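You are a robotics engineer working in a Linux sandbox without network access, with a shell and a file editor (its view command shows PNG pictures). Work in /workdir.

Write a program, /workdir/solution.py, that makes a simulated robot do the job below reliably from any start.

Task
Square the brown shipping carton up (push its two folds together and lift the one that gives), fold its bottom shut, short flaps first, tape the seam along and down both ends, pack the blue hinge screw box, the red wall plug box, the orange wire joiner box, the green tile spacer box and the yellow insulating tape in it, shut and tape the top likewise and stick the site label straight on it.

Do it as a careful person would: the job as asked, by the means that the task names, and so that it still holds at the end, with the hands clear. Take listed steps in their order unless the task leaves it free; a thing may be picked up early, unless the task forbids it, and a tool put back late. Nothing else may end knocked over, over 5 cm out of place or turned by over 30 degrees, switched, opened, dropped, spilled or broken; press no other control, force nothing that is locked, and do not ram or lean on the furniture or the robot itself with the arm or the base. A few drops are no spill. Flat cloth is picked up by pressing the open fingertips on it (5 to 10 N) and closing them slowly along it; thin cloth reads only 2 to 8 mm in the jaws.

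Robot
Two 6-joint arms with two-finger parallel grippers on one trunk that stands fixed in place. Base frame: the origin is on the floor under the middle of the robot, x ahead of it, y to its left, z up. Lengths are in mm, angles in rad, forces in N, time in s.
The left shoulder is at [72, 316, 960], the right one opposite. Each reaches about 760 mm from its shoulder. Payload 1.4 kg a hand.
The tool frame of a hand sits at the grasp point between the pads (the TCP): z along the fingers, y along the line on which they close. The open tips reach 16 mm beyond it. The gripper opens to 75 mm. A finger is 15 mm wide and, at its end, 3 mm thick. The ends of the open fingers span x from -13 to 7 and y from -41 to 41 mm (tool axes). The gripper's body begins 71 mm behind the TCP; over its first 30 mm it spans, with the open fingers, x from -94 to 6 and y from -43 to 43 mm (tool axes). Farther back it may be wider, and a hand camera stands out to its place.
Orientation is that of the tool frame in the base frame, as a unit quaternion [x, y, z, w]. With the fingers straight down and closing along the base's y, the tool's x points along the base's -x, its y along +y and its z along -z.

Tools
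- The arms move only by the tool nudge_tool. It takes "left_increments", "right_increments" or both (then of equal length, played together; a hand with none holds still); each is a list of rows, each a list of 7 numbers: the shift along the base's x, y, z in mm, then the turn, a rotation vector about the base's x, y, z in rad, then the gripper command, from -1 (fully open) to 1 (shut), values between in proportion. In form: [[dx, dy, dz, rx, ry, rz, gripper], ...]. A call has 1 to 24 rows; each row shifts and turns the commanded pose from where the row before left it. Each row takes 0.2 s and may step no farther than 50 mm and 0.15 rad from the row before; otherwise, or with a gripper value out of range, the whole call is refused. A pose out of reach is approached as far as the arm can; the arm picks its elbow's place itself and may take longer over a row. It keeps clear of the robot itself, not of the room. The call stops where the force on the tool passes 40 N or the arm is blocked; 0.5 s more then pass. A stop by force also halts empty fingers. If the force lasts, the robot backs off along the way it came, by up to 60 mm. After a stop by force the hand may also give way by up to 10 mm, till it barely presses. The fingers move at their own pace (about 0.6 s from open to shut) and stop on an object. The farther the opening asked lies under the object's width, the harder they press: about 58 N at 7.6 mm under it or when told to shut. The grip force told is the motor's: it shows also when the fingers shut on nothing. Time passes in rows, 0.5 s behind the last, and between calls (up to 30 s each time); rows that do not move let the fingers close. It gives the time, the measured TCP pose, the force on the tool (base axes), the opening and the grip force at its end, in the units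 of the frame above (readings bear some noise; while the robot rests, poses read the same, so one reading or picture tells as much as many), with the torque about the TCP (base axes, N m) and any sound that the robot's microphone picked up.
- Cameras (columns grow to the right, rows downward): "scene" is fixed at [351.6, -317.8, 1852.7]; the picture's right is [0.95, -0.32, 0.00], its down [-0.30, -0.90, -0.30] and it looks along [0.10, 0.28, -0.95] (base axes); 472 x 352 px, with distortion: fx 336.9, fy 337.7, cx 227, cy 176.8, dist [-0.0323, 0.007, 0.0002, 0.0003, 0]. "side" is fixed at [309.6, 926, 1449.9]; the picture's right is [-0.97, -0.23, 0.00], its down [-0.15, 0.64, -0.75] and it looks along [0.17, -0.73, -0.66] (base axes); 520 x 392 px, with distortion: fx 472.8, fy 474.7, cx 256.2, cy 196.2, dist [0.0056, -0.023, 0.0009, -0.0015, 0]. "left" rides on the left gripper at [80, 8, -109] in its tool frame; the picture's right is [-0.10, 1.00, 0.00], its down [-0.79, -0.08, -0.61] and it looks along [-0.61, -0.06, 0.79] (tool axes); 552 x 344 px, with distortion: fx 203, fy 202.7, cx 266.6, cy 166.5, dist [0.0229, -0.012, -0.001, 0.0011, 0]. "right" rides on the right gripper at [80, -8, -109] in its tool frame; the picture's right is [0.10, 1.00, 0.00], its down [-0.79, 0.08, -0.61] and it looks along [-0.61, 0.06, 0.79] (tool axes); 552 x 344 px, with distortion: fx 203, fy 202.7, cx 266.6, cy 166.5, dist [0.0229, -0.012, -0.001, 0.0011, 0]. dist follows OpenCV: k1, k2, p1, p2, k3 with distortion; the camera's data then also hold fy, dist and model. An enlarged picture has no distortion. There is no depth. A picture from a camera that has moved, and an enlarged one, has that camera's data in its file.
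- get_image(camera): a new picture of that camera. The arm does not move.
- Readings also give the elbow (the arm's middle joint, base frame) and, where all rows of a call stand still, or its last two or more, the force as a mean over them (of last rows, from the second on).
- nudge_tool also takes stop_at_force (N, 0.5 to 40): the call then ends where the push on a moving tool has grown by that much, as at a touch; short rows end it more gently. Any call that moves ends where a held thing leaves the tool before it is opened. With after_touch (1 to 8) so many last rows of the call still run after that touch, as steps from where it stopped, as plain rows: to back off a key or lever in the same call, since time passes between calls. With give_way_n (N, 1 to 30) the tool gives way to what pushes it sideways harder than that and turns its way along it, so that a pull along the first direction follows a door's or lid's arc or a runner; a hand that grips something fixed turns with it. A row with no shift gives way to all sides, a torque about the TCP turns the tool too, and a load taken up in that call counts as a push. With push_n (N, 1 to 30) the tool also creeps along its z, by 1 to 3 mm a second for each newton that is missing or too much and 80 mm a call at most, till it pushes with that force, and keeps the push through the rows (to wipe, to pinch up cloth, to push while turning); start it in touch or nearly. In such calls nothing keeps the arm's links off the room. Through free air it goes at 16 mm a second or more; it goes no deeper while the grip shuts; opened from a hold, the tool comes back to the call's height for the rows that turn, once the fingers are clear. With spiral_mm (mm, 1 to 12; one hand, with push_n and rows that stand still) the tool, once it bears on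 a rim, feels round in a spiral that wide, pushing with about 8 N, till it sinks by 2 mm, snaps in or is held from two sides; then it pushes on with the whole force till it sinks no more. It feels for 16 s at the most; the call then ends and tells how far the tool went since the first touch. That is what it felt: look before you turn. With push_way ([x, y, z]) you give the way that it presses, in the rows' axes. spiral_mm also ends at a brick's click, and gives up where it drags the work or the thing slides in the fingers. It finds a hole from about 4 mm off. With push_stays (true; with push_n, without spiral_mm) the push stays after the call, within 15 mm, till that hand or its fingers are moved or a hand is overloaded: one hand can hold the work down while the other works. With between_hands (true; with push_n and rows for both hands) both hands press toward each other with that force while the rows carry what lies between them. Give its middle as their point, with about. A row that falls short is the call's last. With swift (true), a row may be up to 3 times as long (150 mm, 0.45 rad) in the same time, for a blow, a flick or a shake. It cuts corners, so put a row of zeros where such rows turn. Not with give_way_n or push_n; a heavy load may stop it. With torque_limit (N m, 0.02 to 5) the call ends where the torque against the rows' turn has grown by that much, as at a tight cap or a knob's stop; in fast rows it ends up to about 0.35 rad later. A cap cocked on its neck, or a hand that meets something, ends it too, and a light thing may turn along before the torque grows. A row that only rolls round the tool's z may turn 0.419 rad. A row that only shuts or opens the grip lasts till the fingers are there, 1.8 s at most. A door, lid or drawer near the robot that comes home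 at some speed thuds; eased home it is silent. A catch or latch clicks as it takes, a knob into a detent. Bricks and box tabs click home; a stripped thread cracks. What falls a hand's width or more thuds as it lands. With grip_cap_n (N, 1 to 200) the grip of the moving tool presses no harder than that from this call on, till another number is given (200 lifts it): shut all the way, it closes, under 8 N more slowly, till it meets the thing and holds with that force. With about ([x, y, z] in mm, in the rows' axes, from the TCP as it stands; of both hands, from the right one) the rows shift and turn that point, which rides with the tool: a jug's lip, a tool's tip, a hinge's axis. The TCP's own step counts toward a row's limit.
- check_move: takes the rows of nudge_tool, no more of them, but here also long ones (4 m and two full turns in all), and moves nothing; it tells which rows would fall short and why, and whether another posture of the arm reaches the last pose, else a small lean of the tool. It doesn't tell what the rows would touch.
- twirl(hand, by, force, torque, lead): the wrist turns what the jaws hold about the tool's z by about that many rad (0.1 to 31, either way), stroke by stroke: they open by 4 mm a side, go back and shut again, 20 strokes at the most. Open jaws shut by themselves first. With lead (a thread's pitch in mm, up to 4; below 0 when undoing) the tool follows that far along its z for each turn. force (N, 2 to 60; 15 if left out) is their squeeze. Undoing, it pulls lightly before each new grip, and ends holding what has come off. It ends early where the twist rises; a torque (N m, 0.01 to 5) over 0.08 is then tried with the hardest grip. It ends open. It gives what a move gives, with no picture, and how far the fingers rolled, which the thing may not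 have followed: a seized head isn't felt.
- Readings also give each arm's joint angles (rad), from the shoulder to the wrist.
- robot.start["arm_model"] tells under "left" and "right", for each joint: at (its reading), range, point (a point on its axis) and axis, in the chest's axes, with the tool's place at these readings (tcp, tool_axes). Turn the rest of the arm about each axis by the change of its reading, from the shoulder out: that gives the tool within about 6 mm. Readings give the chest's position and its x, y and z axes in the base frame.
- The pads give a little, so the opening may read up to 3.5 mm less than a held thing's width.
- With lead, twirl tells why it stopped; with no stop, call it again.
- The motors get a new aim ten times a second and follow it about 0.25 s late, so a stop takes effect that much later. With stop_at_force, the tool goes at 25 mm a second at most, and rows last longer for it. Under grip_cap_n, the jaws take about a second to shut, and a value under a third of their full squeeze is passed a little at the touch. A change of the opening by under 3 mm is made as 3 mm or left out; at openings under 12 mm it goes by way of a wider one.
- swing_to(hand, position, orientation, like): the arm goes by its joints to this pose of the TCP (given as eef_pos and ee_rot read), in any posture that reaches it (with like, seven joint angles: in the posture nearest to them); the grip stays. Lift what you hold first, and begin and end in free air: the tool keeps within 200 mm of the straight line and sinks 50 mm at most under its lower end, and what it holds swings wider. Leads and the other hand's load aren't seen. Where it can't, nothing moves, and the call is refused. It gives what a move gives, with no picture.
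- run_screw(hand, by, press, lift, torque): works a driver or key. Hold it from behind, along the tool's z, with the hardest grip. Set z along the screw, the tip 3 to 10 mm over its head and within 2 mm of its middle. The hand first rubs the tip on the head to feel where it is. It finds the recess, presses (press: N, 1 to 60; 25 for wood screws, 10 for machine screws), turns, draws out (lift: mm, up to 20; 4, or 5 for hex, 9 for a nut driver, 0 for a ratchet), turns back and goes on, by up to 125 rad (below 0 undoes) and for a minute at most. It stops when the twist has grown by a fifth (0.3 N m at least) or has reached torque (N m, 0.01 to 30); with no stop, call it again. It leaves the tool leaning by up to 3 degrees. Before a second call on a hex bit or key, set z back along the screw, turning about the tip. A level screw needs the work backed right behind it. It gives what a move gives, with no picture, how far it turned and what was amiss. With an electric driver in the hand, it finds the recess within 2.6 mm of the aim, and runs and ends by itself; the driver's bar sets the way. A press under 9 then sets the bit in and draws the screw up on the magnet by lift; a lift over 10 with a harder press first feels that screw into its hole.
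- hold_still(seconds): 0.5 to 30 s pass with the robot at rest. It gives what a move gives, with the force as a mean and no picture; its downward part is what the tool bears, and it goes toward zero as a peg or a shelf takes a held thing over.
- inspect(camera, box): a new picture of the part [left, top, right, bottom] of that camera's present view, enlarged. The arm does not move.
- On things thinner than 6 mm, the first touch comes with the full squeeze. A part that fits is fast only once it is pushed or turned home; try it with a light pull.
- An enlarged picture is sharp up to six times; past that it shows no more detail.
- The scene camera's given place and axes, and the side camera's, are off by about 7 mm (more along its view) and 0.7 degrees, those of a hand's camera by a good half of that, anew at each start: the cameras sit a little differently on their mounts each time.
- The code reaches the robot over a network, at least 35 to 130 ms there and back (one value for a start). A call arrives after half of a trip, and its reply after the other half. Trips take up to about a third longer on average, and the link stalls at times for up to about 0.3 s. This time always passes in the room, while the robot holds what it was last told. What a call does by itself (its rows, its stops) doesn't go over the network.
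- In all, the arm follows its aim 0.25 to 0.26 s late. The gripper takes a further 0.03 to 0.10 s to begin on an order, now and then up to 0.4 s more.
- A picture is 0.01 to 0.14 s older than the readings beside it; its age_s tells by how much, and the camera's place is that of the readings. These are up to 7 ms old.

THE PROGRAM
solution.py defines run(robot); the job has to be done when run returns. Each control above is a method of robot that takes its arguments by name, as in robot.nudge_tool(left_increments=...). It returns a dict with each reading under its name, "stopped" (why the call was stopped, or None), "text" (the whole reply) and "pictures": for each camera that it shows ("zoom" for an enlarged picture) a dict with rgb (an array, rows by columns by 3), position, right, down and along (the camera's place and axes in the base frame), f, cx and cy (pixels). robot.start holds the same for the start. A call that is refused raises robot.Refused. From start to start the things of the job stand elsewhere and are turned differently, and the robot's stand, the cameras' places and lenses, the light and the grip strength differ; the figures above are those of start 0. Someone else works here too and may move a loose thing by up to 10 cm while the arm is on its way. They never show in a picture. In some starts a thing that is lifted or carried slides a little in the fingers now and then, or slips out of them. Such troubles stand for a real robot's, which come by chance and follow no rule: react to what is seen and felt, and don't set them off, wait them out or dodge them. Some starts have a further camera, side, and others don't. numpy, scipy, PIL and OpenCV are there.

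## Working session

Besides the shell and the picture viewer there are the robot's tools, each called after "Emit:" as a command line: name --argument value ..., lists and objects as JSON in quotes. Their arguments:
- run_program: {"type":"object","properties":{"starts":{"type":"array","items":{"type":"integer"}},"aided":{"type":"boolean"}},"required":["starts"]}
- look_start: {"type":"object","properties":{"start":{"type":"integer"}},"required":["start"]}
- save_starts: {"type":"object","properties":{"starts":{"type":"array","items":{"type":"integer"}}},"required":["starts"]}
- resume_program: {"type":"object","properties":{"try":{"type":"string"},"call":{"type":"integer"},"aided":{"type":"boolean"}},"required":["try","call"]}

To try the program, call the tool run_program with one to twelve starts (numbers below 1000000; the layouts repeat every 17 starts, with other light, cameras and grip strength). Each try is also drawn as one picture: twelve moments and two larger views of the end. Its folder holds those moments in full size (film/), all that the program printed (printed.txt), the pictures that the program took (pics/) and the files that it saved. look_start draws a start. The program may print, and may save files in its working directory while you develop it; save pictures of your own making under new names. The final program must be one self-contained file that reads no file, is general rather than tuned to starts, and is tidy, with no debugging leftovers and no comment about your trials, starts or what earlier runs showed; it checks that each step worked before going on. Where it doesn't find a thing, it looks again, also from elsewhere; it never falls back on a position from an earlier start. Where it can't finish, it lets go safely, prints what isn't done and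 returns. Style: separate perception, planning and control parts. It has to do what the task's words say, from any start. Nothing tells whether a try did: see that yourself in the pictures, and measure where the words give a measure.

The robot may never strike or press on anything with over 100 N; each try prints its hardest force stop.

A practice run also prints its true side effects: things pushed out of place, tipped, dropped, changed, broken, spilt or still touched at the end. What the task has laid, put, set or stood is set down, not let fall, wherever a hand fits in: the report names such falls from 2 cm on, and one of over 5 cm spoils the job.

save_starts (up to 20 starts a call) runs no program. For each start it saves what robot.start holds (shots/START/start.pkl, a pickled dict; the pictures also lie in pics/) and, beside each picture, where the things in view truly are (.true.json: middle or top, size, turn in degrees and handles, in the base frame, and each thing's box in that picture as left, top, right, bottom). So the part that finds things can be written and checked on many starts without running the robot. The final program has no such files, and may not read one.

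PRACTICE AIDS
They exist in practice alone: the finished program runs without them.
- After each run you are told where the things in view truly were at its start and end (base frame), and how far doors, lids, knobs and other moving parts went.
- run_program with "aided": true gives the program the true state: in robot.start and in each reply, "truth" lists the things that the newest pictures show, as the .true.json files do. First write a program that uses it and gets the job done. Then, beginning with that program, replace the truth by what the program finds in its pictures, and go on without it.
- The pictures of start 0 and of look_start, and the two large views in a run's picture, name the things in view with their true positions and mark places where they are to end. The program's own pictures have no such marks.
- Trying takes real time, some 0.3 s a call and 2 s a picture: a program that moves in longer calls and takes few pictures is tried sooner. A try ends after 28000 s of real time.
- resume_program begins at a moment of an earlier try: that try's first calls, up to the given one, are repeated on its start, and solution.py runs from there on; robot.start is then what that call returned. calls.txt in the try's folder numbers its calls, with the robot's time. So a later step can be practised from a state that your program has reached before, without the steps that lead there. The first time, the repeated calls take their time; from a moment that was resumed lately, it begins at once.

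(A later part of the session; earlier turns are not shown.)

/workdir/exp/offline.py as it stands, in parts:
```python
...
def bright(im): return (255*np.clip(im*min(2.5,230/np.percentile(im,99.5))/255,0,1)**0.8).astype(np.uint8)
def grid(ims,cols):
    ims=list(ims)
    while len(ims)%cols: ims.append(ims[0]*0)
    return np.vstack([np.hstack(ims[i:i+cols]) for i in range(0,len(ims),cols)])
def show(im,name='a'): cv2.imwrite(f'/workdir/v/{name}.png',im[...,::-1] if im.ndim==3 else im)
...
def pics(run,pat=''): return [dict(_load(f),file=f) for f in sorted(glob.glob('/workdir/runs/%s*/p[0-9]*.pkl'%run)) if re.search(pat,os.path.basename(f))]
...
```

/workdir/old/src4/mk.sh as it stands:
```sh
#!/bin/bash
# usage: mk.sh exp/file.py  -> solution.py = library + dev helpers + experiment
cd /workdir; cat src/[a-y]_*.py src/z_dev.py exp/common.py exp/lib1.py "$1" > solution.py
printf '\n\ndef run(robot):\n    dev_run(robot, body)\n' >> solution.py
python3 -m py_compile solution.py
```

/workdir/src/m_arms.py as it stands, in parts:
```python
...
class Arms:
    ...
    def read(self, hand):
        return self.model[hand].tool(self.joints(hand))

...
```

```bash
cd /workdir && ls && wc -l src/* solution.py && cat mk.sh cfg.sh && tail -5 solution.py && ls runs | tail -15
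```

```text
__pycache__
bak
br
cfg.sh
dry.py
exp
lg
mk.sh
old
ov
pics
pv.py
rep.py
runs
sheet.py
shots
solution.py
src
start0
v
   173 src/a_geom.py
   126 src/b_robot.py
   142 src/c_things.py
   117 src/d_camera.py
   202 src/e_find.py
   135 src/f_edges.py
   109 src/g_calib.py
    63 src/h_eyes.py
   142 src/j_route.py
   425 src/k_poses.py
   139 src/m_arms.py
   129 src/n_work.py
   688 src/p_steps.py
    58 src/q_run.py
   187 src/z_dev.py
  2878 solution.py
  5713 total
#!/bin/bash
# mk.sh            -> final solution.py ;  mk.sh dev [extra.py] -> with the development layer
cd /workdir; cat src/[a-y]_*.py > solution.py
if [ "$1" = dev ]; then cat src/z_dev.py $2 >> solution.py; fi
python3 -m py_compile solution.py
#!/bin/bash
# cfg.sh 'python lines' [extra files]: build the dev program with these settings
cd /workdir; echo -e "$1" > exp/cfg.py; shift; for f in "$@"; do cat $f >> exp/cfg.py; done; ./mk.sh dev exp/cfg.py
    look = LABEL_SNAPS and cap == 20 and list(openings) == ['right']
    if look: SPY.snap('open', 'right')
    _gr(self, openings, cap, rows)
    if look: SPY.snap('shut', 'right')
Arms.grip = _grip
084_start51
084_start52
084_start53
085_start54
085_start55
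085_start56
085_start57
085_start58
085_start59
085_start60
085_start61
085_start62
085_start63
085_start64
085_start65
```

```bash
cd /workdir && cat exp/g15.py && cat src/z_dev.py && cat src/q_run.py
```

```text
_st = straightened
def _label_truth():
    l, c = SPY.truth['site label'], SPY.truth['carton inside']; return '%s yaw %.0f' % (fmt(np.subtract(l['centre'], c['top'])[:2]), wrap(l['yaw'] - c['yaw'], 90))
def straightened(w, place):
    aim = _st(w, place); d = aim.inv() * place; log('   LABEL seen off', fmt(d.p), '%.1f' % d.yaw, 'true', _label_truth()); return aim
_lb = labelled
def labelled(w):
    r = _lb(w); log('   LABEL at', _label_truth(), r); return r
STEPS[26] = STEPS[26]._replace(done=labelled)
_gr = Arms.grip
def _grip(self, openings, cap=None, rows=1):
    look = LABEL_SNAPS and cap == 20 and list(openings) == ['right']
    if look: SPY.snap('open', 'right')
    _gr(self, openings, cap, rows)
    if look: SPY.snap('shut', 'right')
Arms.grip = _grip


# ---- development layer (never part of the final program) ----
import glob, io, os, pickle, sys, time, traceback
np.set_printoptions(precision=0, suppress=True, linewidth=220)
_LOG = open('log.txt', 'w')
SLOW = RENUMBER = None; TRIES = 4
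LAST_STEP, SNAP, SNAP_CAMS, ASSIST, FORCE = 99, None, ('side',), set(), set()
def log(*a):
    print(*a, file=_LOG); _LOG.flush()
def fmt(v, k=0): return '(' + ' '.join('%.*f' % (k, x) for x in v) + ')'
def cfmt(c): return 'none' if c is None else '%s%s y%.1f s%.0f %s' % ('L' if c.lying else 'S', fmt(c[:2]), c.yaw, c.shear, fmt(c.upper))
def where():
    fr = sys._getframe(2)
    while fr.f_back and (fr.f_code.co_name in ('go', 'go_on', 'shift', 'settle', 'travel', 'roll', 'stand_back', 'dab', 'move', 'play', 'grip', 'picture', 'chart', 'look', 'face', 'see', 'call', '_roll', 'within_reach', '<listcomp>', '<dictcomp>') or fr.f_code.co_name.startswith('_')):
        last = fr.f_code.co_name; fr = fr.f_back
    return '%s:%d' % (fr.f_code.co_name, fr.f_lineno - fr.f_code.co_firstlineno)
def true_carton(T, top):
    f = T.get('carton')
    if not f: return None
    walls = sorted((t for k, t in T.items() if k.endswith(' wall')), key=lambda t: -t['n'])
    now = 2 if not walls else walls[0]['now'] if 'back' not in walls[0]['name'] else 180 - walls[0]['now']
    shear, yaw, lying = (90 - now if top else now - 90), wrap(f['yaw'] + 90, 180), f['tilt'] < 45 or f['tilt'] > 135
    if lying: d = vec(0, -2 * INNER_W * sin(shear) if top else 0, 0)
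    else: d = vec(INNER_W * cos(shear) + CARD / 2, INNER_W * sin(shear), 0) * (-1 if top else 1)
    p = f['centre'] + rot(Z, yaw) @ d
    names = ('back', 'front', 'left', 'right') if top else ('front', 'back', 'left', 'right')
    upper = tuple(T.get('carton %s %s flap' % (n, 'top' if top else 'bottom'), {}).get('now', 0) for n in names)
    return Carton(p[0], p[1], yaw, lying, FLAT if shear < -85 else shear, upper, FOLDED if top else UP)

class Spy:
    def __init__(self, robot):
        self._r = robot; self.start = robot.start; self.Refused = robot.Refused
        self.n = self.moved_at = 0; self.truth = {}; self.w = None; self.shown = ''; self.hist = []; self.busy = False
        self._take(robot.start)
    def _take(self, r):
        for t in r.get('truth', []): self.truth[t['name'].replace('brown shipping ', '')] = dict(t, n=self.n)
    def top(self):
        T = self.truth
        return bool(self.w and self.w.room.carton and self.w.room.carton.lower == FOLDED)
    def carton(self, top=None): return true_carton(self.truth, self.top() if top is None else top)
    def __getattr__(self, name):
        f = getattr(self._r, name)
        def call(**kw):
            r = f(**kw); self.n += 1; self._take(r); at = where()
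            if name == 'check_move':
                if 'fall short' in r['text']: log('#%d %s w0.0 CHECK %s' % (self.n, at, r['text'][:150].replace('\n', ' ')))
                return r
            self.hist.append((self.n, name, at, kw, {k: v for k, v in r.items() if k != 'pictures'}))
            if name in ('nudge_tool', 'hold_still'):
                self.moved_at = self.n; A = self.w.arms; s = ''
                extra = [l for l in r['text'].split('\n') if not l.startswith(('left_', 'right_', 'chest', 'time_s')) and 'joints allow' not in l and 'stops so far' not in l]
                for h in HANDS:
                    if h + '_increments' in kw:
                        P = A.model[h].tool(np.delete(np.array(r[h + '_joint angles'], float), 2))
                        s += ' %s%s e%s F%s w%.1f' % (h[0].upper(), fmt(P * TIP), fmt(P * TIP - A.goal[h] * TIP), fmt(r[h + '_wrist_force']), r[h + '_grip_width'])
                c = self.carton(); t = self.truth.get('carton')
                c = c and cfmt(c) + (' tilt%d' % t['tilt'] if t['tilt'] not in (0, 90, 180) else '')
                log('#%d %s%s%s' % (self.n, at, s, ' | ' + c if c and c != self.shown else ''), *extra); self.shown = c
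            return r
        return call
    def snap(self, name, cam='side', at=None, size=520):
        if cam not in self.start['pictures'] and cam not in self.cams: cam = 'scene'
        if cam in HANDS: p = self.get_image(camera=cam)['pictures'][cam]; v = View(p, self.w.eyes.place(cam))
        else:
            at = vec(*self.w.room.carton[:2], 850) if at is None else at
            p = self.inspect(camera=cam, box=View(self.cams[cam]).window(corners((size * .6,) * 3) + at))['pictures']['zoom']
            v = View(p, self.w.eyes.scene if cam == 'scene' else None)
        cv2.imwrite('s%04d_%s_%s.png' % (self.n, name.replace(':', '-'), cam), p['rgb'][..., ::-1])
        return v

def _dump(obj, name):
    class P(pickle.Pickler):
        def persistent_id(self, o):
            if o is SPY: return 'robot'
            if isinstance(o, type) and globals().get(o.__name__) is o: return o.__name__
    import copyreg
    def enc(o):
        if o is SPY: return ('@robot',)
        if isinstance(o, tuple) and hasattr(o, '_fields'): return ('@nt', type(o).__name__, [enc(x) for x in o])
        if isinstance(o, tuple): return ('@t', [enc(x) for x in o])
        if isinstance(o, list): return [enc(x) for x in o]
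        if isinstance(o, dict): return ('@d', [(enc(k), enc(v)) for k, v in o.items()])
        if globals().get(type(o).__name__) is type(o):
            if id(o) in memo: return ('@ref', id(o))
            memo[id(o)] = o
            return ('@o', type(o).__name__, id(o), {k: enc(v) for k, v in o.__dict__.items()})
        return o
    memo = {}
    pickle.dump(enc(obj), open(name, 'wb'))
def _load(name, robot=None):
    memo = {}
    def dec(o):
        if isinstance(o, list): return [dec(x) for x in o]
        if not isinstance(o, tuple): return o
        if o[0] == '@robot': return robot
        if o[0] == '@nt': return globals()[o[1]](*dec(o[2]))
        if o[0] == '@t': return tuple(dec(o[1]))
        if o[0] == '@d': return {dec(k): dec(v) for k, v in o[1]}
        if o[0] == '@ref': return memo[o[1]]
        x = memo[o[2]] = object.__new__(globals()[o[1]]); x.__dict__.update({k: dec(v) for k, v in o[3].items()}); return x
    return dec(pickle.load(open(name, 'rb')))
def _key(r): return '%.1f_%d' % (r['time_s'], round(1000 * sum(abs(x) for h in HANDS for x in r[h + '_joint angles'])))

_picture = Eyes.picture
def _pic(self, camera, points=None):
    v = _picture(self, camera, points)
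    _dump(dict(view=v, truth=SPY.truth, balls=self.hidden(), tools={h: self.body.read(h) for h in HANDS}, room=SPY.w.room, guesses=SPY.w.guesses,
               widths={h: self.body.width(h) for h in HANDS}), 'p%04d_%s_%s.pkl' % (SPY.n, where().split(':')[0], camera))
    return v
Eyes.picture = _pic
FITS = []; _fit = fit_carton
def fit_carton(*a, **k):
    r = _fit(*a, **k); FITS.append(r[1]); return r
_carton = Eyes.carton
def _see_carton(self, guesses, *a, **k):
    try: c = _carton(self, guesses, *a, **k)
    except Trouble:
        if 'carton' not in ASSIST: raise
        c = None
    t = SPY.carton(c.lower == FOLDED if c else guesses[0].lower == FOLDED)
    log('   SEEN', cfmt(c), ' TRUE', cfmt(t), 'fits', fmt(FITS[:4], 2), len(FITS), '%.2f' % max(FITS)); FITS.clear()
    if t and min(t.upper) > 85: t = t.but(upper=FOLDED)
    if t and c and (norm(np.subtract(c[:2], t[:2])) > 8 or abs(c.yaw - t.yaw) > 2.5 or abs(c.shear - t.shear) > 4 or np.abs(np.subtract(c.upper, t.upper))[:2 if min(t.upper[:2]) > 35 else 4].max() > 10 or c.lying != t.lying):
        log('   !! carton seen wrongly'); c = None if 'carton' in ASSIST else c
    return c or t
Eyes.carton = _see_carton
_move = Arms.move
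def _moved(self, goals, **k):
    at = where(); legs = [goals]
    if SLOW and re.search(SLOW, at) and sys._getframe(2).f_code.co_name != 'travel':
        G = {h: g if isinstance(g, list) else [g] for h, g in goals.items()}
        legs = [{h: g[min(i, len(g) - 1)] for h, g in G.items()} for i in range(max(map(len, G.values())))]
    for leg in legs:
        try: _move(self, leg, **k)
        finally:
            if SNAP and re.search(SNAP, at):
                for cam in SNAP_CAMS: SPY.snap(at, cam)
Arms.move = _moved
_require = require
def require(c, why):
    if not c: log('   !! TROUBLE at', where(), why)
    _require(c, why)
def report_things(w):
    T = SPY.truth; s = []
    for g, p in w.room.goods.items():
        t = T.get(g.name)
        if t: s.append('%s %s %.0f' % (g.name[:3], fmt(p.p - t['centre']), wrap(p.yaw - t['yaw'], 180)))
    t = T.get('red tape gun')
    if t and w.room.gun: s.append('gun %s %.1f' % (fmt((w.room.gun * vec(90, 17, 0)) - t['centre']), wrap(w.room.gun.yaw - t['yaw'])))
    t = T.get('site label')
    if t and w.room.feeder: s.append('label %s %.1f' % (fmt(w.room.feeder.p - t['centre']), wrap(w.room.feeder.yaw - t['yaw'] - 90)))
    log('   THINGS', ', '.join(s), '| carton', cfmt(w.room.carton), 'TRUE', cfmt(SPY.carton()), '| board', w.room.board and fmt(w.room.board.p))
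def after_step(w, i):
    if i == 0: report_things(w)
def before_all(w): pass
def _traced(i, step):
    def act(w):
        _dump((i, SPY.moved_at, w, SPY.truth, SPY.cams), 'ck_%s.pkl' % _key(w.arms.reply))
        log('== %d %s (resume at %d, t=%.0f)' % (i, step.name, SPY.moved_at, w.arms.reply['time_s']))
        try: step.act(w)
        except Trouble as e: log('   !! step failed:', e); w.room.carton and SPY.snap('fail', 'side', size=700); raise
        after_step(w, i)
    return step._replace(act=act)
def run(robot):
    global SPY
    SPY = Spy(robot); first = 0; t0 = time.process_time()
    found = sorted(glob.glob('/workdir/runs/*/ck_%s.pkl' % _key(robot.start)), key=os.path.getmtime) if robot.start['time_s'] > 0.5 else []
    if found:
        first, SPY.n, w, T, SPY.cams = _load(found[0], SPY); SPY.truth = dict(T, **SPY.truth); SPY.moved_at = SPY.n; log('resumed from', found[0])
    else:
        w = Work(SPY); SPY.cams = {k: v for k, v in robot.start['pictures'].items() if k not in HANDS}
    SPY.w = w; i = first; w.room.__dict__.setdefault('gun_zone', None); w.__dict__.setdefault('failed_picks', []); w.__dict__.setdefault('attempt', 0); w.__dict__.setdefault('failed_holds', []); w.__dict__.setdefault('passes', collections.Counter()); w.__dict__.setdefault('untaped', ('right', 'left'))
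    if RENUMBER and found: first = i = RENUMBER
    try:
        before_all(w)
        for i, step in enumerate(STEPS):
            if first <= i <= LAST_STEP:
                if i in FORCE or (found and i == first): FORCE.discard(i); once = [False]; step = step._replace(done=lambda w, d=step.done, once=once: once.pop() if once else d(w))
                w.carry_out(_traced(i, step)._replace(tries=min(step.tries, TRIES) if TRIES < 4 else step.tries))
        w.stand_back(); _dump((min(LAST_STEP, i) + 1, SPY.moved_at, w, SPY.truth, SPY.cams), 'ck_%s.pkl' % _key(w.arms.reply))
        log('== end (resume at %d)' % SPY.moved_at); print('reached the end, cpu %.0f' % (time.process_time() - t0))
    except Trouble as e:
        log('GAVE UP', e); print('gave up at', i, STEPS[i].name, e)
    except Exception:
        log(traceback.format_exc()); print(traceback.format_exc().splitlines()[-1])
    pickle.dump(SPY.hist, open('hist.pkl', 'wb'))


# ======================================================================================
# CONTROL: the job
# ======================================================================================
def for_one(name, act, done, which, tries=4):
    return Step(name, lambda w: act(w, which), lambda w: done(w, which), tries)


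def closing(end):
    """The steps that fold and tape one end of the carton."""
    return [PLACING, for_one("folding the %s's left flap" % end, fold_short_flap, short_flap_folded, 'left'),
            PLACING, for_one("folding the %s's right flap" % end, fold_short_flap, short_flap_folded, 'right'),
            PLACING, Step("folding the %s's long flaps" % end, fold_long_flaps, long_flaps_folded),
            Step('taping the %s' % end, tape_shut, taped, tries=7)]


STEPS = [Step('finding the things', look_round, things_found),
         Step('sliding the flat carton within reach', slide_flat_carton, flat_carton_placed),
         Step('squaring the carton up', square_up, squared),
         Step('standing it bottom up', stand_up, standing),
         *closing('bottom'),
         Step('laying it down', swing_over, swung_over),
         Step('standing it upright', stand_up, standing),
         PLACING,
         *(for_one('packing the ' + goods.name, pack, packed, goods, tries=7) for goods in GOODS),
         *closing('top'),
         Step('sticking the label on', stick_label, labelled),
         TIDYING_GUN]


def let_go(w):
    """Sets down what the hands still hold and takes them out of the work."""
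    def set_goods_down():
        if w.arms.load['left']:
            set_down(w, w.arms.load['left'].goods, clearing(w.room, w.arms.load['left'].goods))

    def set_gun_down():
        if w.arms.load['right']:
            put_gun_back(w)

    for act in (w.recover, set_goods_down, set_gun_down, w.stand_back):
        try:
            act()
        except Exception as trouble:
            print('While letting go: %s.' % trouble)


def run(robot):
    w = Work(robot)
    for index, step in enumerate(STEPS):
        try:
            w.carry_out(step)
        except Exception as trouble:
            print('Gave up at %s: %s.' % (step.name, trouble))
            print('Not done: %s.' % '; '.join(dict.fromkeys(step.name for step in STEPS[index:])))
            break
    let_go(w)
```

Emit:
resume_program --try "085_start54" --call 1734 --aided true

```text
start 54: the program ran to its end; ended at 1883 s after 54 calls; force stops 0; side effects: none; picture: runs/086_start54/film.png
truly, at the start (base frame, mm): brown shipping carton middle [405.0, -25.0, 742.0], turned -73.0 degrees; blue hinge screw box middle [632.0, 261.0, 759.0], turned 175.0 degrees; brown shipping carton inside top [362.0, -38.0, 828.0], turned -73.0 degrees; red wall plug box middle [317.0, 290.0, 760.0], turned 79.0 degrees; orange wire joiner box middle [416.0, 284.0, 758.0], turned -32.0 degrees; green tile spacer box middle [428.0, 179.0, 757.0], turned 72.0 degrees; yellow insulating tape middle [677.0, 352.0, 749.0], turned 29.0 degrees; site label middle [512.0, -556.0, 815.0], turned -129.0 degrees; brown shipping carton front bottom flap middle [315.0, -53.0, 742.0], turned to 0.0 degrees (shut 90.0, open 0.0); brown shipping carton left bottom flap middle [309.0, -18.0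, 749.0], turned to 0.0 degrees (shut 90.0, open 0.0); brown shipping carton back bottom flap middle [366.0, -215.0, 752.0], turned to 0.0 degrees (shut 90.0, open 0.0); brown shipping carton left wall middle [395.0, 8.0, 749.0], turned to 2.0 degrees (shut 90.0, open 0.0); brown shipping carton back wall middle [455.0, -187.0, 752.0], turned to 178.0 degrees (shut 90.0, open 0.0); brown shipping carton front top flap middle [495.0, 3.0, 742.0], turned to 0.0 degrees (shut 90.0, open 0.0); brown shipping carton left top flap middle [481.0, 35.0, 749.0], turned to 0.0 degrees (shut 90.0, open 0.0); brown shipping carton back top flap middle [545.0, -160.0, 752.0], turned to 0.0 degrees (shut 90.0, open 0.0)
truly, at the end (base frame, mm): brown shipping carton middle [519.0, -15.0, 792.0], turned -88.0 degrees; blue hinge screw box middle [482.0, -86.0, 766.0], turned 91.0 degrees; brown shipping carton inside top [433.0, -19.0, 748.0], turned -88.0 degrees; red wall plug box middle [404.0, -87.0, 767.0], turned 91.0 degrees; orange wire joiner box middle [478.0, 8.0, 764.0], turned -87.0 degrees; green tile spacer box middle [398.0, 9.0, 764.0], turned -87.0 degrees; yellow insulating tape middle [449.0, -82.0, 796.0], turned -78.0 degrees; site label middle [393.0, -23.0, 845.0], turned 5.0 degrees; red tape gun middle [487.0, -356.0, 789.0], turned 23.0 degrees; label feeder middle [532.0, -573.0, 777.0], turned -129.0 degrees
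truly, parts that move: brown shipping carton front bottom flap turns from 90 (shut) to 0 (open) degrees: 0 at the start, -1.3 to 90.3 on the way, 90 at the end; brown shipping carton left bottom flap turns from 90 (shut) to 0 (open) degrees: 0 at the start, -0.1 to 121.8 on the way, 89.7 at the end; brown shipping carton back bottom flap turns from 90 (shut) to 0 (open) degrees: 0 at the start, -13.7 to 90.3 on the way, 90 at the end; brown shipping carton left wall turns from 90 (shut) to 0 (open) degrees: 2 at the start, 2 to 135 on the way, 89 at the end; brown shipping carton back wall turns from 90 (shut) to 0 (open) degrees: 178 at the start, 45 to 178 on the way, 91 at the end; brown shipping carton front top flap turns from 90 (shut) to 0 (open) degrees: 0 at the start, -10.6 to 90.3 on the way, 90.1 at the end; brown shipping carton left top flap turns from 90 (shut) to 0 (open) degrees: 0 at the start, -0.3 to 120.7 on the way, 89.8 at the end; brown shipping carton back top flap turns from 90 (shut) to 0 (open) degrees: 0 at the start, -1.5 to 90.3 on the way, 90 at the end
reached the end, cpu 3
```

```bash
cd /workdir && awk '/^def label_/,0' src/p_steps.py | head -5; grep -n "^def \|^[A-Z_]* = " src/p_steps.py | cut -c1-140
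```

```text
6:UNKNOWN_ROOM = [Box(Pose((500, 0, 780)), (700, 1400, 90)), Box(Pose((810, 0, 900)), (400, 1400, 400))]
9:def find_flat_carton(views):
15:def look_round(w):
45:def things_found(w):
52:def slide_flat_carton(w):
66:def flat_carton_placed(w):
70:def pin_lower_layer(w, carton):
89:def square_up(w):
114:def squared(w):
118:def stand_up(w):
136:def standing(w):
140:def carry_by_short_flaps(w, carton, target):
154:def take_by_end_walls(w, K, x, z, press, turned=False):
162:def pliable(carton):
167:def put_on_site(w, site=SITE):
182:def on_site(w):
188:PLACING = Step('setting the carton in place', put_on_site, on_site)
191:def swing_over(w):
208:def swung_over(w):
218:def fold_short_flap(w, hand):
234:def short_flap_folded(w, hand):
238:def fold_long_flaps(w):
278:def long_flaps_folded(w):
288:def note_gun_held(w, held):
293:def measure_gun(w):
303:def survey_gun(w):
327:def sight_gun(w):
345:def grip_handle(w, grip, opening, force):
357:def carry_gun(w, grip, opening, held, release, lying):
379:def push_gun(w, start, end, lying):
386:def move_gun(w):
398:def gun_ready(w):
405:TIDYING_GUN = Step('laying the tape gun in its place', move_gun, gun_ready, tries=12)
408:def take_gun(w):
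422:def gun_in_hand(w):
426:def roll(w, K, *stations, step=12.0, **slant):
431:def tape_right_half(w, carton, K, held):
450:def tape_left_half(w, carton, K, held):
470:def put_gun_back(w):
483:def tape_shut(w):
500:def taped(w):
516:def note_goods(w, chart, misfit=WELL_SEEN):
524:def search_goods(w, goods):
530:def approach_goods(w, goods):
556:def pick_up(w, goods, plan):
569:def set_down(w, goods, places):
592:def pack(w, goods):
608:def packed(w, goods):
623:def sight_label(w):
636:def straightened(w, place):
644:def stick_label(w):
681:def labelled(w):
```

```bash
cd /workdir && sed -n 612,688p src/p_steps.py && cut -c1-170 runs/086_start54/log.txt | sed 's/ | S.*//' && ls runs/086_start54
```

```text
        return False
    carton, left_at = w.carton(), room.packed.pop(goods, None)
    spots = left_at * (corners((30, 20, 0)) + goods.size[2] / 2 * Z) if left_at else corners((110, 170, 0))
    if shows_goods(w.see('left', carton.pose * spots), carton, goods) or left_at and not search_goods(w, goods):
        room.packed[goods] = left_at or slots(goods)[0]
    return goods in room.packed


# ======================================================================================
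# CONTROL: the label
# ======================================================================================
def sight_label(w):
    """Looks at the label on its feeder from the hand; if it is not there, at that whole side of the table."""
    for _ in range(3):
        aimed = w.room.feeder
        view = w.look('right', aimed * lattice(170, 130), enlarged=False)
        found = find_label(Chart([view], aimed.p[:2] - 200, aimed.p[:2] + 200, LABEL_Z, step=1.0))
        if found.misfit < WELL_SEEN:
            w.room.feeder = found.pose
            return found.pose
        w.room.feeder = w.search('right', find_label, LABEL_Z) or aimed
    raise Trouble('the label is not on its feeder')


def straightened(w, place):
    """The place to aim at for the label, which hangs from the fingers over it, to come to lie straight in that place."""
    plane = level_pose(*place.p[:2], w.arms.tip('right')[2] + 10, place.yaw)
    label, misfit = find_hanging_label(w.eyes.chart('scene', plane.p, 110, plane.p[2] - 35), plane)
    off = misfit < WELL_SEEN and plane.inv() * label
    return place * level_pose(off.p[0], 0, 0, 0) * off.inv() if off and abs(off.yaw) < 20 and abs(off.p[1]) < 30 else place


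def stick_label(w):
    """Peels the label off by its free end, lays it on the carton and presses it on."""
    arms, place = w.arms, label_place(w.carton().pose)
    feeder = sight_label(w)
    pitch, azimuth = label_approach(w.space('right', w.room.boxes(without=('feeder', 'carton'))), feeder, place)
    arms.grip({'left': 0, 'right': 30})
    before = on_label_end(feeder, LABEL_GRIP, 0, azimuth, pitch, 35)
    w.travel('right', before)
    arms.settle('right', before)
    arms.shift('right', 35 * before.R[:, 2], step=10)
    arms.grip({'right': 0}, cap=20, rows=4)
    arms.go('right', on_label_end(feeder, LABEL_GRIP, 110, azimuth, pitch), step=8)
    arms.load['right'] = Load(Pose(), vec(0, 0, 50, 65)[None], TIP, 0.0)
    over = on_label_end(place, LABEL_GRIP + 15, 90, azimuth, pitch)
    w.travel('right', over)
    arms.settle('right', over)
    aim = straightened(w, place)
    over = on_label_end(aim, LABEL_GRIP + 15, 90, azimuth, pitch)
    arms.go('right', over, step=8, turn=3)
    arms.settle('right', over)
    aim = aim.moved(arms.goal['right'].p - over.p)
    arms.load['right'] = None
    arms.go('right', [on_label_end(aim, LABEL_GRIP + x, z, azimuth, pitch) for x, z in ((15, 55), (7, 38), (2, 20), (0, 9))], step=8)

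    def dab(*spots):
        arms.go('left', [on_label(place, x, y, z, press) for x, y in spots for z, press in ((20, 0), (2, 6), (2, 6), (20, 0))], step=15)

    w.travel('left', on_label(place, 45, 0, 40))
    dab((45, 0), (25, 0))
    arms.go('left', [on_label(place, 5, 0, 20), on_label(place, 5, 0, 2, 10)], step=15)
    arms.grip({'right': 14}, rows=3)
    arms.go('right', [on_label_end(aim, x, z, azimuth, pitch) for x, z in ((-55, 14), (-100, 14), (-120, 40))], step=6, loose=True)
    arms.go('left', on_label(place, 5, 0, 20))
    dab((-12, 0), (-30, 0), (-48, 0))
    arms.go('left', on_label(place, -48, 0, 60))


def labelled(w):
    carton = w.carton()
    top = carton.pose * (lattice(2 * FLANK, 2 * END) + TOP * Z)
    found = find_label(Chart([w.see('left', top)], top.min(0)[:2] - 10, top.max(0)[:2] + 10, top[0, 2], step=1.0))
    if found.misfit > 2 * WELL_SEEN:
        return False
    require(abs(wrap(found.pose.yaw - label_place(carton.pose).yaw, 180)) < 10, 'the label is stuck on askew')
    return True
resumed from /workdir/runs/085_start54/ck_1815.7_10338.pkl
== 26 sticking the label on (resume at 1734, t=1816)
#1736 sight_label:4 R(461 -475 990) e(1 -1 1) F(-4 2 -2) w75.0
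#1739 stick_label:5 L(287 515 1069) e(-2 -1 2) F(-1 -0 0) w0.0 R(461 -475 990) e(1 -1 1) F(-0 -0 -2) w29.7
#1741 stick_label:7 R(469 -510 828) e(3 -1 2) F(1 -1 -1) w29.7
#1743 stick_label:8 R(465 -509 825) e(3 -1 1) F(0 -1 1) w29.7
#1745 stick_label:8 R(465 -508 824) e(2 -0 -1) F(0 0 -0) w29.7
#1747 stick_label:8 R(465 -509 826) e(1 -1 -0) F(-0 0 -2) w29.7
#1749 stick_label:9 R(485 -534 818) e(-1 -1 2) F(-1 1 1) w29.7
#1752 stick_label:10 R(489 -536 826) e(3 -2 10) F(0 2 2) w0.3
#1755 stick_label:11 R(486 -534 923) e(-1 0 -2) F(0 1 1) w0.3
#1757 stick_label:14 R(398 -47 938) e(3 -1 3) F(-0 -1 1) w0.3
#1759 stick_label:15 R(395 -46 935) e(3 -1 2) F(2 0 0) w0.3
   LABEL seen off (0 -15 0) -5.0 true (-25 4) yaw -2
#1762 stick_label:18 R(382 -48 935) e(-0 -0 -0) F(-1 0 0) w0.3
#1764 stick_label:22 R(386 -62 858) e(1 0 3) F(-1 -1 1) w0.3
#1766 stick_label:27 L(394 24 887) e(1 0 1) F(-1 1 -1) w0.0
#1768 stick_label:28 L(391 6 858) e(-4 2 -7) F(1 0 -0) w0.0
#1770 stick_label:29 L(387 -6 849) e(-8 10 2) F(-3 4 16) w0.0
#1772 stick_label:30 R(386 -62 857) e(2 0 3) F(-0 0 -1) w14.3
#1774 stick_label:31 R(393 -143 884) e(-2 -1 -2) F(-0 1 -2) w14.3
#1776 stick_label:32 L(395 -15 862) e(0 1 -4) F(-0 0 -1) w0.0
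#1778 stick_label:33 L(397 -68 868) e(-0 1 3) F(-1 2 -1) w0.0
#1780 stick_label:33 L(395 -66 858) e(-2 3 -7) F(0 0 -1) w0.0
#1782 stick_label:34 L(397 -67 901) e(-1 2 -5) F(-0 -1 -2) w0.0
#1784 carton:4 L(294 515 1063) e(6 -1 -4) F(2 0 1) w0.0
#1786 carton:4 R(288 -511 1066) e(2 -1 1) F(-2 2 -2) w14.3
   SEEN S(437 -20) y2.5 s1 (90 90 90 90)  TRUE S(432 -20) y2.0 s1 (90 90 90 90) fits (1.24) 1 1.24
   LABEL at (-40 -4) yaw 3 True
== end (resume at 1786)
calls.txt
ck_1815.7_10338.pkl
ck_1883.0_10300.pkl
film
film.png
hist.pkl
log.txt
p1737_sight_label_right.pkl
p1760_straightened_scene.pkl
p1787_views_scene.pkl
p1788_labelled_scene.pkl
pics
printed.txt
s1750_open_scene.png
s1753_shut_scene.png
solution.py
```

Emit:
resume_program --try "085_start57" --call 1175 --aided true

```text
start 57: the program ran to its end; ended at 1525 s after 58 calls; force stops 0; side effects: none; picture: runs/087_start57/film.png
truly, at the start (base frame, mm): brown shipping carton middle [381.0, 43.0, 742.0], turned -83.0 degrees; blue hinge screw box middle [375.0, 400.0, 759.0], turned -103.0 degrees; brown shipping carton inside top [337.0, 38.0, 828.0], turned -83.0 degrees; red wall plug box middle [339.0, 281.0, 760.0], turned -111.0 degrees; orange wire joiner box middle [573.0, 176.0, 758.0], turned 96.0 degrees; green tile spacer box middle [454.0, 230.0, 757.0], turned 12.0 degrees; yellow insulating tape middle [524.0, 382.0, 749.0], turned 116.0 degrees; site label middle [334.0, -505.0, 815.0], turned -113.0 degrees; brown shipping carton back bottom flap middle [308.0, -137.0, 752.0], turned to 0.0 degrees (shut 90.0, open 0.0); brown shipping carton back wall middle [401.0, -126.0, 752.0], turned to 178.0 degrees (shut 90.0, open 0.0); brown shipping carton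 front bottom flap middle [288.0, 32.0, 742.0], turned to 0.0 degrees (shut 90.0, open 0.0); brown shipping carton left bottom flap middle [288.0, 67.0, 749.0], turned to 0.0 degrees (shut 90.0, open 0.0); brown shipping carton back top flap middle [495.0, -114.0, 752.0], turned to 0.0 degrees (shut 90.0, open 0.0); brown shipping carton left wall middle [377.0, 78.0, 749.0], turned to 2.0 degrees (shut 90.0, open 0.0); brown shipping carton front top flap middle [474.0, 54.0, 742.0], turned to 0.0 degrees (shut 90.0, open 0.0); brown shipping carton left top flap middle [466.0, 89.0, 749.0], turned to 0.0 degrees (shut 90.0, open 0.0)
truly, at the end (base frame, mm): brown shipping carton middle [520.0, -16.0, 792.0], turned -89.0 degrees; blue hinge screw box middle [484.0, -84.0, 766.0], turned 91.0 degrees; brown shipping carton inside top [433.0, -18.0, 748.0], turned -89.0 degrees; red wall plug box middle [409.0, -82.0, 767.0], turned 95.0 degrees; orange wire joiner box middle [481.0, 11.0, 764.0], turned -95.0 degrees; green tile spacer box middle [401.0, 13.0, 764.0], turned -89.0 degrees; yellow insulating tape middle [447.0, -79.0, 796.0], turned 105.0 degrees; site label middle [394.0, -23.0, 845.0], turned 3.0 degrees; label feeder middle [358.0, -515.0, 777.0], turned -113.0 degrees; red tape gun middle [446.0, -376.0, 769.0], turned -7.0 degrees
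truly, parts that move: brown shipping carton back bottom flap turns from 90 (shut) to 0 (open) degrees: 0 at the start, -12.7 to 90.3 on the way, 90 at the end; brown shipping carton back wall turns from 90 (shut) to 0 (open) degrees: 178 at the start, 45 to 178 on the way, 91.3 at the end; brown shipping carton front bottom flap turns from 90 (shut) to 0 (open) degrees: 0 at the start, -1.6 to 90.3 on the way, 90 at the end; brown shipping carton left bottom flap turns from 90 (shut) to 0 (open) degrees: 0 at the start, -0.4 to 121.1 on the way, 89.7 at the end; brown shipping carton back top flap turns from 90 (shut) to 0 (open) degrees: 0 at the start, -2 to 90.3 on the way, 90.2 at the end; brown shipping carton left wall turns from 90 (shut) to 0 (open) degrees: 2 at the start, 2 to 135 on the way, 88.7 at the end; brown shipping carton front top flap turns from 90 (shut) to 0 (open) degrees: 0 at the start, -9.3 to 90.3 on the way, 90.1 at the end; brown shipping carton left top flap turns from 90 (shut) to 0 (open) degrees: 0 at the start, 0 to 120.9 on the way, 89.9 at the end
reached the end, cpu 5
```

```bash
cd /workdir && grep "LABEL\|SEEN\|!!" runs/087_start57/log.txt | cut -c1-150; ls runs/087_start57 | grep -v ck_; cat exp/offline.py; sed -n '/^def white_patches/,/^def find_feeder/p' src/e_find.py | head -70; sed -n '/^def hanging_label/,/^$/p' src/c_things.py; grep -n "LABEL" src/c_things.py src/k_poses.py
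```

```text
   LABEL seen off (0 8 0) 7.7 true (-48 0) yaw 9
   SEEN S(436 -17) y1.7 s1 (90 90 90 90)  TRUE S(433 -19) y1.0 s1 (90 90 90 90) fits (1.29) 1 1.29
   LABEL at (-39 -5) yaw 2 True
calls.txt
film
film.png
hist.pkl
log.txt
p1178_sight_label_right.pkl
p1199_straightened_scene.pkl
p1232_views_scene.pkl
p1233_labelled_scene.pkl
pics
printed.txt
s1187_open_scene.png
s1190_shut_scene.png
solution.py
import glob,pickle,json,sys,os
for f in sorted(glob.glob('/workdir/src/[a-y]_*.py')): exec(compile(open(f).read(),f,'exec'))
np.set_printoptions(precision=1,suppress=True,linewidth=200)
def start(s): return pickle.load(open(f'/workdir/shots/{s}/start.pkl','rb'))
def truth(s):
    T={}
    for f in glob.glob(f'/workdir/shots/{s}/pics/*.true.json'):
        for t in json.load(open(f))['things']: T[t['name'].replace('brown shipping ','')]=t
    return T
def rundir(n): return glob.glob('/workdir/runs/%03d_*'%n)[0]
def bright(im): return (255*np.clip(im*min(2.5,230/np.percentile(im,99.5))/255,0,1)**0.8).astype(np.uint8)
def grid(ims,cols):
    ims=list(ims)
    while len(ims)%cols: ims.append(ims[0]*0)
    return np.vstack([np.hstack(ims[i:i+cols]) for i in range(0,len(ims),cols)])
def show(im,name='a'): cv2.imwrite(f'/workdir/v/{name}.png',im[...,::-1] if im.ndim==3 else im)
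def snaps(n,pat=''):
    return [pickle.load(open(f,'rb')) for f in sorted(glob.glob(rundir(n)+'/s[0-9]*%s*.pkl'%pat))]
def rpose(rd,h): return Pose(rd[h+'_eef_pos'],Rotation.from_quat(rd[h+'_ee_rot']).as_matrix())
def draw_balls(im,v,B,k=1,col=(0,255,0)):
    uv=v.project(B[:,:3]); d=(v.pose.inv()*B[:,:3])[:,2]
    for (a,b),dd,r in zip(uv,d,B[:,3]):
        if dd>10: cv2.circle(im,(int((a+.5)*k),int((b+.5)*k)),max(1,int(k*r*v.K[0,0]/dd)),col,1)

def snaps2(n,s,pat=''):
    return [pickle.load(open(f,'rb')) for f in sorted(glob.glob('/workdir/runs/%03d_start%d/s[0-9]*%s*.pkl'%(n,s,pat)))]
def draw_boxes(v,boxes,hidden=None,k=2,col=(0,255,0),im=None):
    if im is None: im=cv2.resize(bright(v.rgb),None,fx=k,fy=k,interpolation=cv2.INTER_CUBIC)
    P=box_edges(boxes,14); ok=in_sight(v.pose.p,P[:,2],boxes,hidden)
    for u in (v.project(P[ok,2])+.5)*k-.5: cv2.circle(im,(int(u[0]*8),int(u[1]*8)),8,col,-1,cv2.LINE_AA,3)
    return im
_src=open('/workdir/src/z_dev.py').read()
exec(_src[_src.index('def _load'):_src.index('def _key')]); exec(_src[_src.index('def fmt'):_src.index('def where')]); exec(_src[_src.index('def true_carton'):_src.index('class Spy')])
def pics(run,pat=''): return [dict(_load(f),file=f) for f in sorted(glob.glob('/workdir/runs/%s*/p[0-9]*.pkl'%run)) if re.search(pat,os.path.basename(f))]
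Room.gun_zone=None
def white_patches(chart, area):
    """The light patches that are nearest to that area."""
    blue = cv2.GaussianBlur(chart.rgb[..., 2], (0, 0), 0.8)
    patches = [p for level in range(70, 250, 15) for p in chart.patches(blue > level, 0.6 * area, close=4, thin=7)]
    return sorted(patches, key=lambda p: abs(cv2.contourArea(p) - area))[:8]


def find_label(chart):
    """The white label, on a chart at its own height; its free end is the one toward the robot."""
    shape = corners(vec(*LABEL) - (3, 3, 0))
    return best_of(chart.fit([(shape, p)], Pose(chart.z * Z), [wrap(long_way(p), 180)]) for p in white_patches(chart, LABEL[0] * LABEL[1]))


def find_hanging_label(chart, plane):
    """The label that hangs from the fingers, about in line with a frame at the height of its free end."""
    return best_of(chart.fit([(hanging_label(droop), p)], plane, [0])
                   for p in white_patches(chart, 0.6 * LABEL[0] * LABEL[1]) for droop in range(25, 90, 10))


def find_board(chart):
    """The middle of the white instruction board's foot, x pointing behind it."""
    blue = chart.rgb[..., 2]
    table, fits = np.median(blue[chart.coloured(8, 35, 30)]), []
    for level in (1.2, 1.35, 1.5, 1.7):
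        for patch in chart.patches((blue > level * table) & (chart.points[..., 0] > 480), 25000, close=6, thin=16):
            outline = cv2.approxPolyDP(patch, 5, True)[:, 0].astype(float)
            sides = [(a, b) for a, b in zip(outline, np.roll(outline, 1, 0)) if abs(b[1] - a[1]) > 200]
            for a, b in sorted(sides, key=lambda s: s[0][0] + s[1][0])[:1]:
                yaw = wrap(deg(math.atan2(a[0] - b[0], b[1] - a[1])), 180)
                fits.append((level_pose(*(a + b) / 2, TABLE_Z, yaw), abs(norm(b - a) - 405) / 15))
    return best_of(fits)


def tape_cells(K, hand):
    """Middles of the 20 mm lengths of tape that a hand's half of the carton needs: along the seam, and down the end."""
    s = SIDE[hand]
    return K * np.array([(0, s * y, TOP) for y in range(10, 120, 20)]), K * np.array([(0, s * END, TOP - z) for z in (12, 30, 48)])


def shows_tape(view, K, cells):
    """Whether every cell differs in hue or gloss from the bare card to either side of it."""
    along = unit(cells[1] - cells[0])

    def colours(across):
        points = cells[:, None] + np.array([x * K.R[:, 0] + t * along for x in across for t in (-3, 0, 3)])
        return np.median(np.log(view.sample(points)[0] + 5.0), 1)

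    red, green, blue = (colours((-15, -12, -9, 9, 12, 15)) - (colours((34, 37, 40)) + colours((-34, -37, -40))) / 2).T
    return bool(np.all(np.abs(red - green) + 0.5 * np.abs(green - blue) + 0.25 * np.abs(green) > 0.06))
def hanging_label(droop):
    """Points on the edges of a label that is held by its free end, at height zero, and whose other end slopes down by `droop`."""
    slopes = np.radians(np.interp(np.linspace(0, 1, 12), (0.1, 0.45, 1), (22, 0.85 * droop, droop)))
    x, z = LABEL[0] / 12 * np.cumsum([np.append(0, np.cos(slopes)), np.append(0, -np.sin(slopes))], 1)
    return np.array([(a - x[-1] / 2, side * (LABEL[1] - 3) / 2, b) for a, b in zip(x, z) for side in (-1, 1)])

src/c_things.py:95:LABEL, LABEL_Z = (114, 76, 0.2), 815.0
src/c_things.py:101:    x, z = LABEL[0] / 12 * np.cumsum([np.append(0, np.cos(slopes)), np.append(0, -np.sin(slopes))], 1)
src/c_things.py:102:    return np.array([(a - x[-1] / 2, side * (LABEL[1] - 3) / 2, b) for a, b in zip(x, z) for side in (-1, 1)])
src/k_poses.py:195:LABEL_GRIP = -40.0
src/k_poses.py:336:        poses = [on_label_end(feeder, LABEL_GRIP, z, azimuth, pitch, back) for z, back in ((0, 35), (0, 0), (110, 0))]
```

```bash
cd /workdir && rm -f v/a.png && cat > exp/t50.py <<'E'
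exec(open('/workdir/exp/offline.py').read())
ims=[]
for r in ('086','087'):
    d=pics(r,'straightened')[0]; ims.append(cv2.resize(bright(d['view'].rgb),(440,330)))
    d=pics(r,'labelled')[0]; ims.append(cv2.resize(bright(d['view'].rgb),(440,330)))
    d=pics(r,'sight_label')[0]; ims.append(cv2.resize(bright(d['view'].rgb),(440,330)))
show(grid(ims,3))
E
python3 exp/t50.py; cut -c1-150 runs/087_start57/log.txt | sed 's/ | S.*//' | head -16; sed -n 190,212p src/k_poses.py; sed -n 328,345p src/k_poses.py
```

```text
resumed from /workdir/runs/085_start57/ck_1454.1_10331.pkl
== 26 sticking the label on (resume at 1175, t=1454)
#1177 sight_label:4 R(221 -574 991) e(1 0 2) F(-0 -1 -1) w74.8
#1180 stick_label:5 L(285 520 1069) e(1 0 -0) F(-0 -1 -1) w0.0 R(221 -574 990) e(1 -0 0) F(-0 -0 -1) w30.0
#1182 stick_label:7 R(273 -480 833) e(0 1 -2) F(-1 -1 1) w30.0
#1184 stick_label:8 R(272 -481 834) e(0 0 -2) F(1 -1 -2) w30.0
#1186 stick_label:9 R(299 -488 817) e(-1 -0 0) F(-1 0 2) w30.0
#1189 stick_label:10 R(301 -493 828) e(1 -5 11) F(-3 -0 4) w0.8
#1192 stick_label:11 R(300 -485 923) e(-0 3 -2) F(0 0 -1) w0.5
#1194 stick_label:14 R(395 -42 937) e(-0 1 2) F(-6 -0 -1) w0.5
#1196 stick_label:15 R(396 -43 936) e(1 1 2) F(-0 1 1) w0.5
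#1198 stick_label:15 R(396 -42 936) e(1 1 3) F(-0 0 -0) w0.5
   LABEL seen off (0 8 0) 7.7 true (-48 0) yaw 9
#1201 stick_label:18 R(400 -42 934) e(-0 1 -2) F(2 0 -0) w0.5
#1203 stick_label:19 R(400 -42 935) e(-1 3 -3) F(0 -1 -1) w0.5
#1205 stick_label:19 R(399 -44 935) e(-2 2 -4) F(-1 0 -0) w0.5
RIGHTING = {0: ((0,), 0, (0, 0)), 90: ((35, 48), 0, (0, 0)), 270: ((-35, -48), 0, (0, 0)), 180: ((-100,), 8, (-90, 21))}
GUN_SHOWN = Pose((450, -500, 960), rot(X, 80) @ rot(Y, 90)) * GUN_HELD.inv()  # the hand that holds it low, beside the carton and in sight
ROLLER_AIM = ((-END - 10, -110, 20, 110, END + 10), (5, 14, 7.5, 8.5, 11))  # along the seam: how far the soft wrist leaves the roller short
SWAY = {'right': 5.5, 'left': -4.5}  # how far a carton that stands on its flaps yields to the palm while that half is taped
ROLLER_SHIFTS = (0, 7, -7, 13, -13)  # across the seam: the first pass, and those that follow one that missed it
LABEL_GRIP = -40.0


def gun_grip(gun):
    return level_pose(*gun.p, gun.yaw) * Pose(GUN_GRIP, heading(90))


def room_beside_handle(room, gun, opening):
    return Obstacles(room.boxes(without=('gun',))).clearance(placed(hand_balls(opening), gun_grip(gun)))


def opening_for_gun(room, gun):
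    """As wide as the things beside the gun's handle allow."""
    return next((opening for opening in (44, 40, 36) if room_beside_handle(room, gun, opening) > 8), 32)


def gun_place(room, gun):
    """Where to put the gun back: where it lay, or a little aside where that leaves the hand more room."""
    """The right hand's pinch on the label's free end."""
    return touch(label, (x, 0, z), heading(pitch, azimuth, 90), tip=vec(-3, 0, 16 + back))


def label_approach(space, feeder, place):
    """The pitch and the azimuth of the right hand that leave it room and reach at the feeder and at the carton."""
    def ease(way):
        pitch, azimuth = way
        poses = [on_label_end(feeder, LABEL_GRIP, z, azimuth, pitch, back) for z, back in ((0, 35), (0, 0), (110, 0))]
        poses += [on_label_end(place, x, z, azimuth, pitch) for x, z in ((-27, 90), (-40, 9), (-120, 40))]
        return min(space.ease(pose, 12) for pose in poses) - (pitch - 18) / 5 - abs(azimuth) / 20

    return max(itertools.product((18, 22, 26, 30, 35, 45), range(-40, 51, 10)), key=ease)


def on_label(label, x, y, z, press=0.0):
    return touch(label, (x, y, z), heading(50, -140), -press * Z)
```

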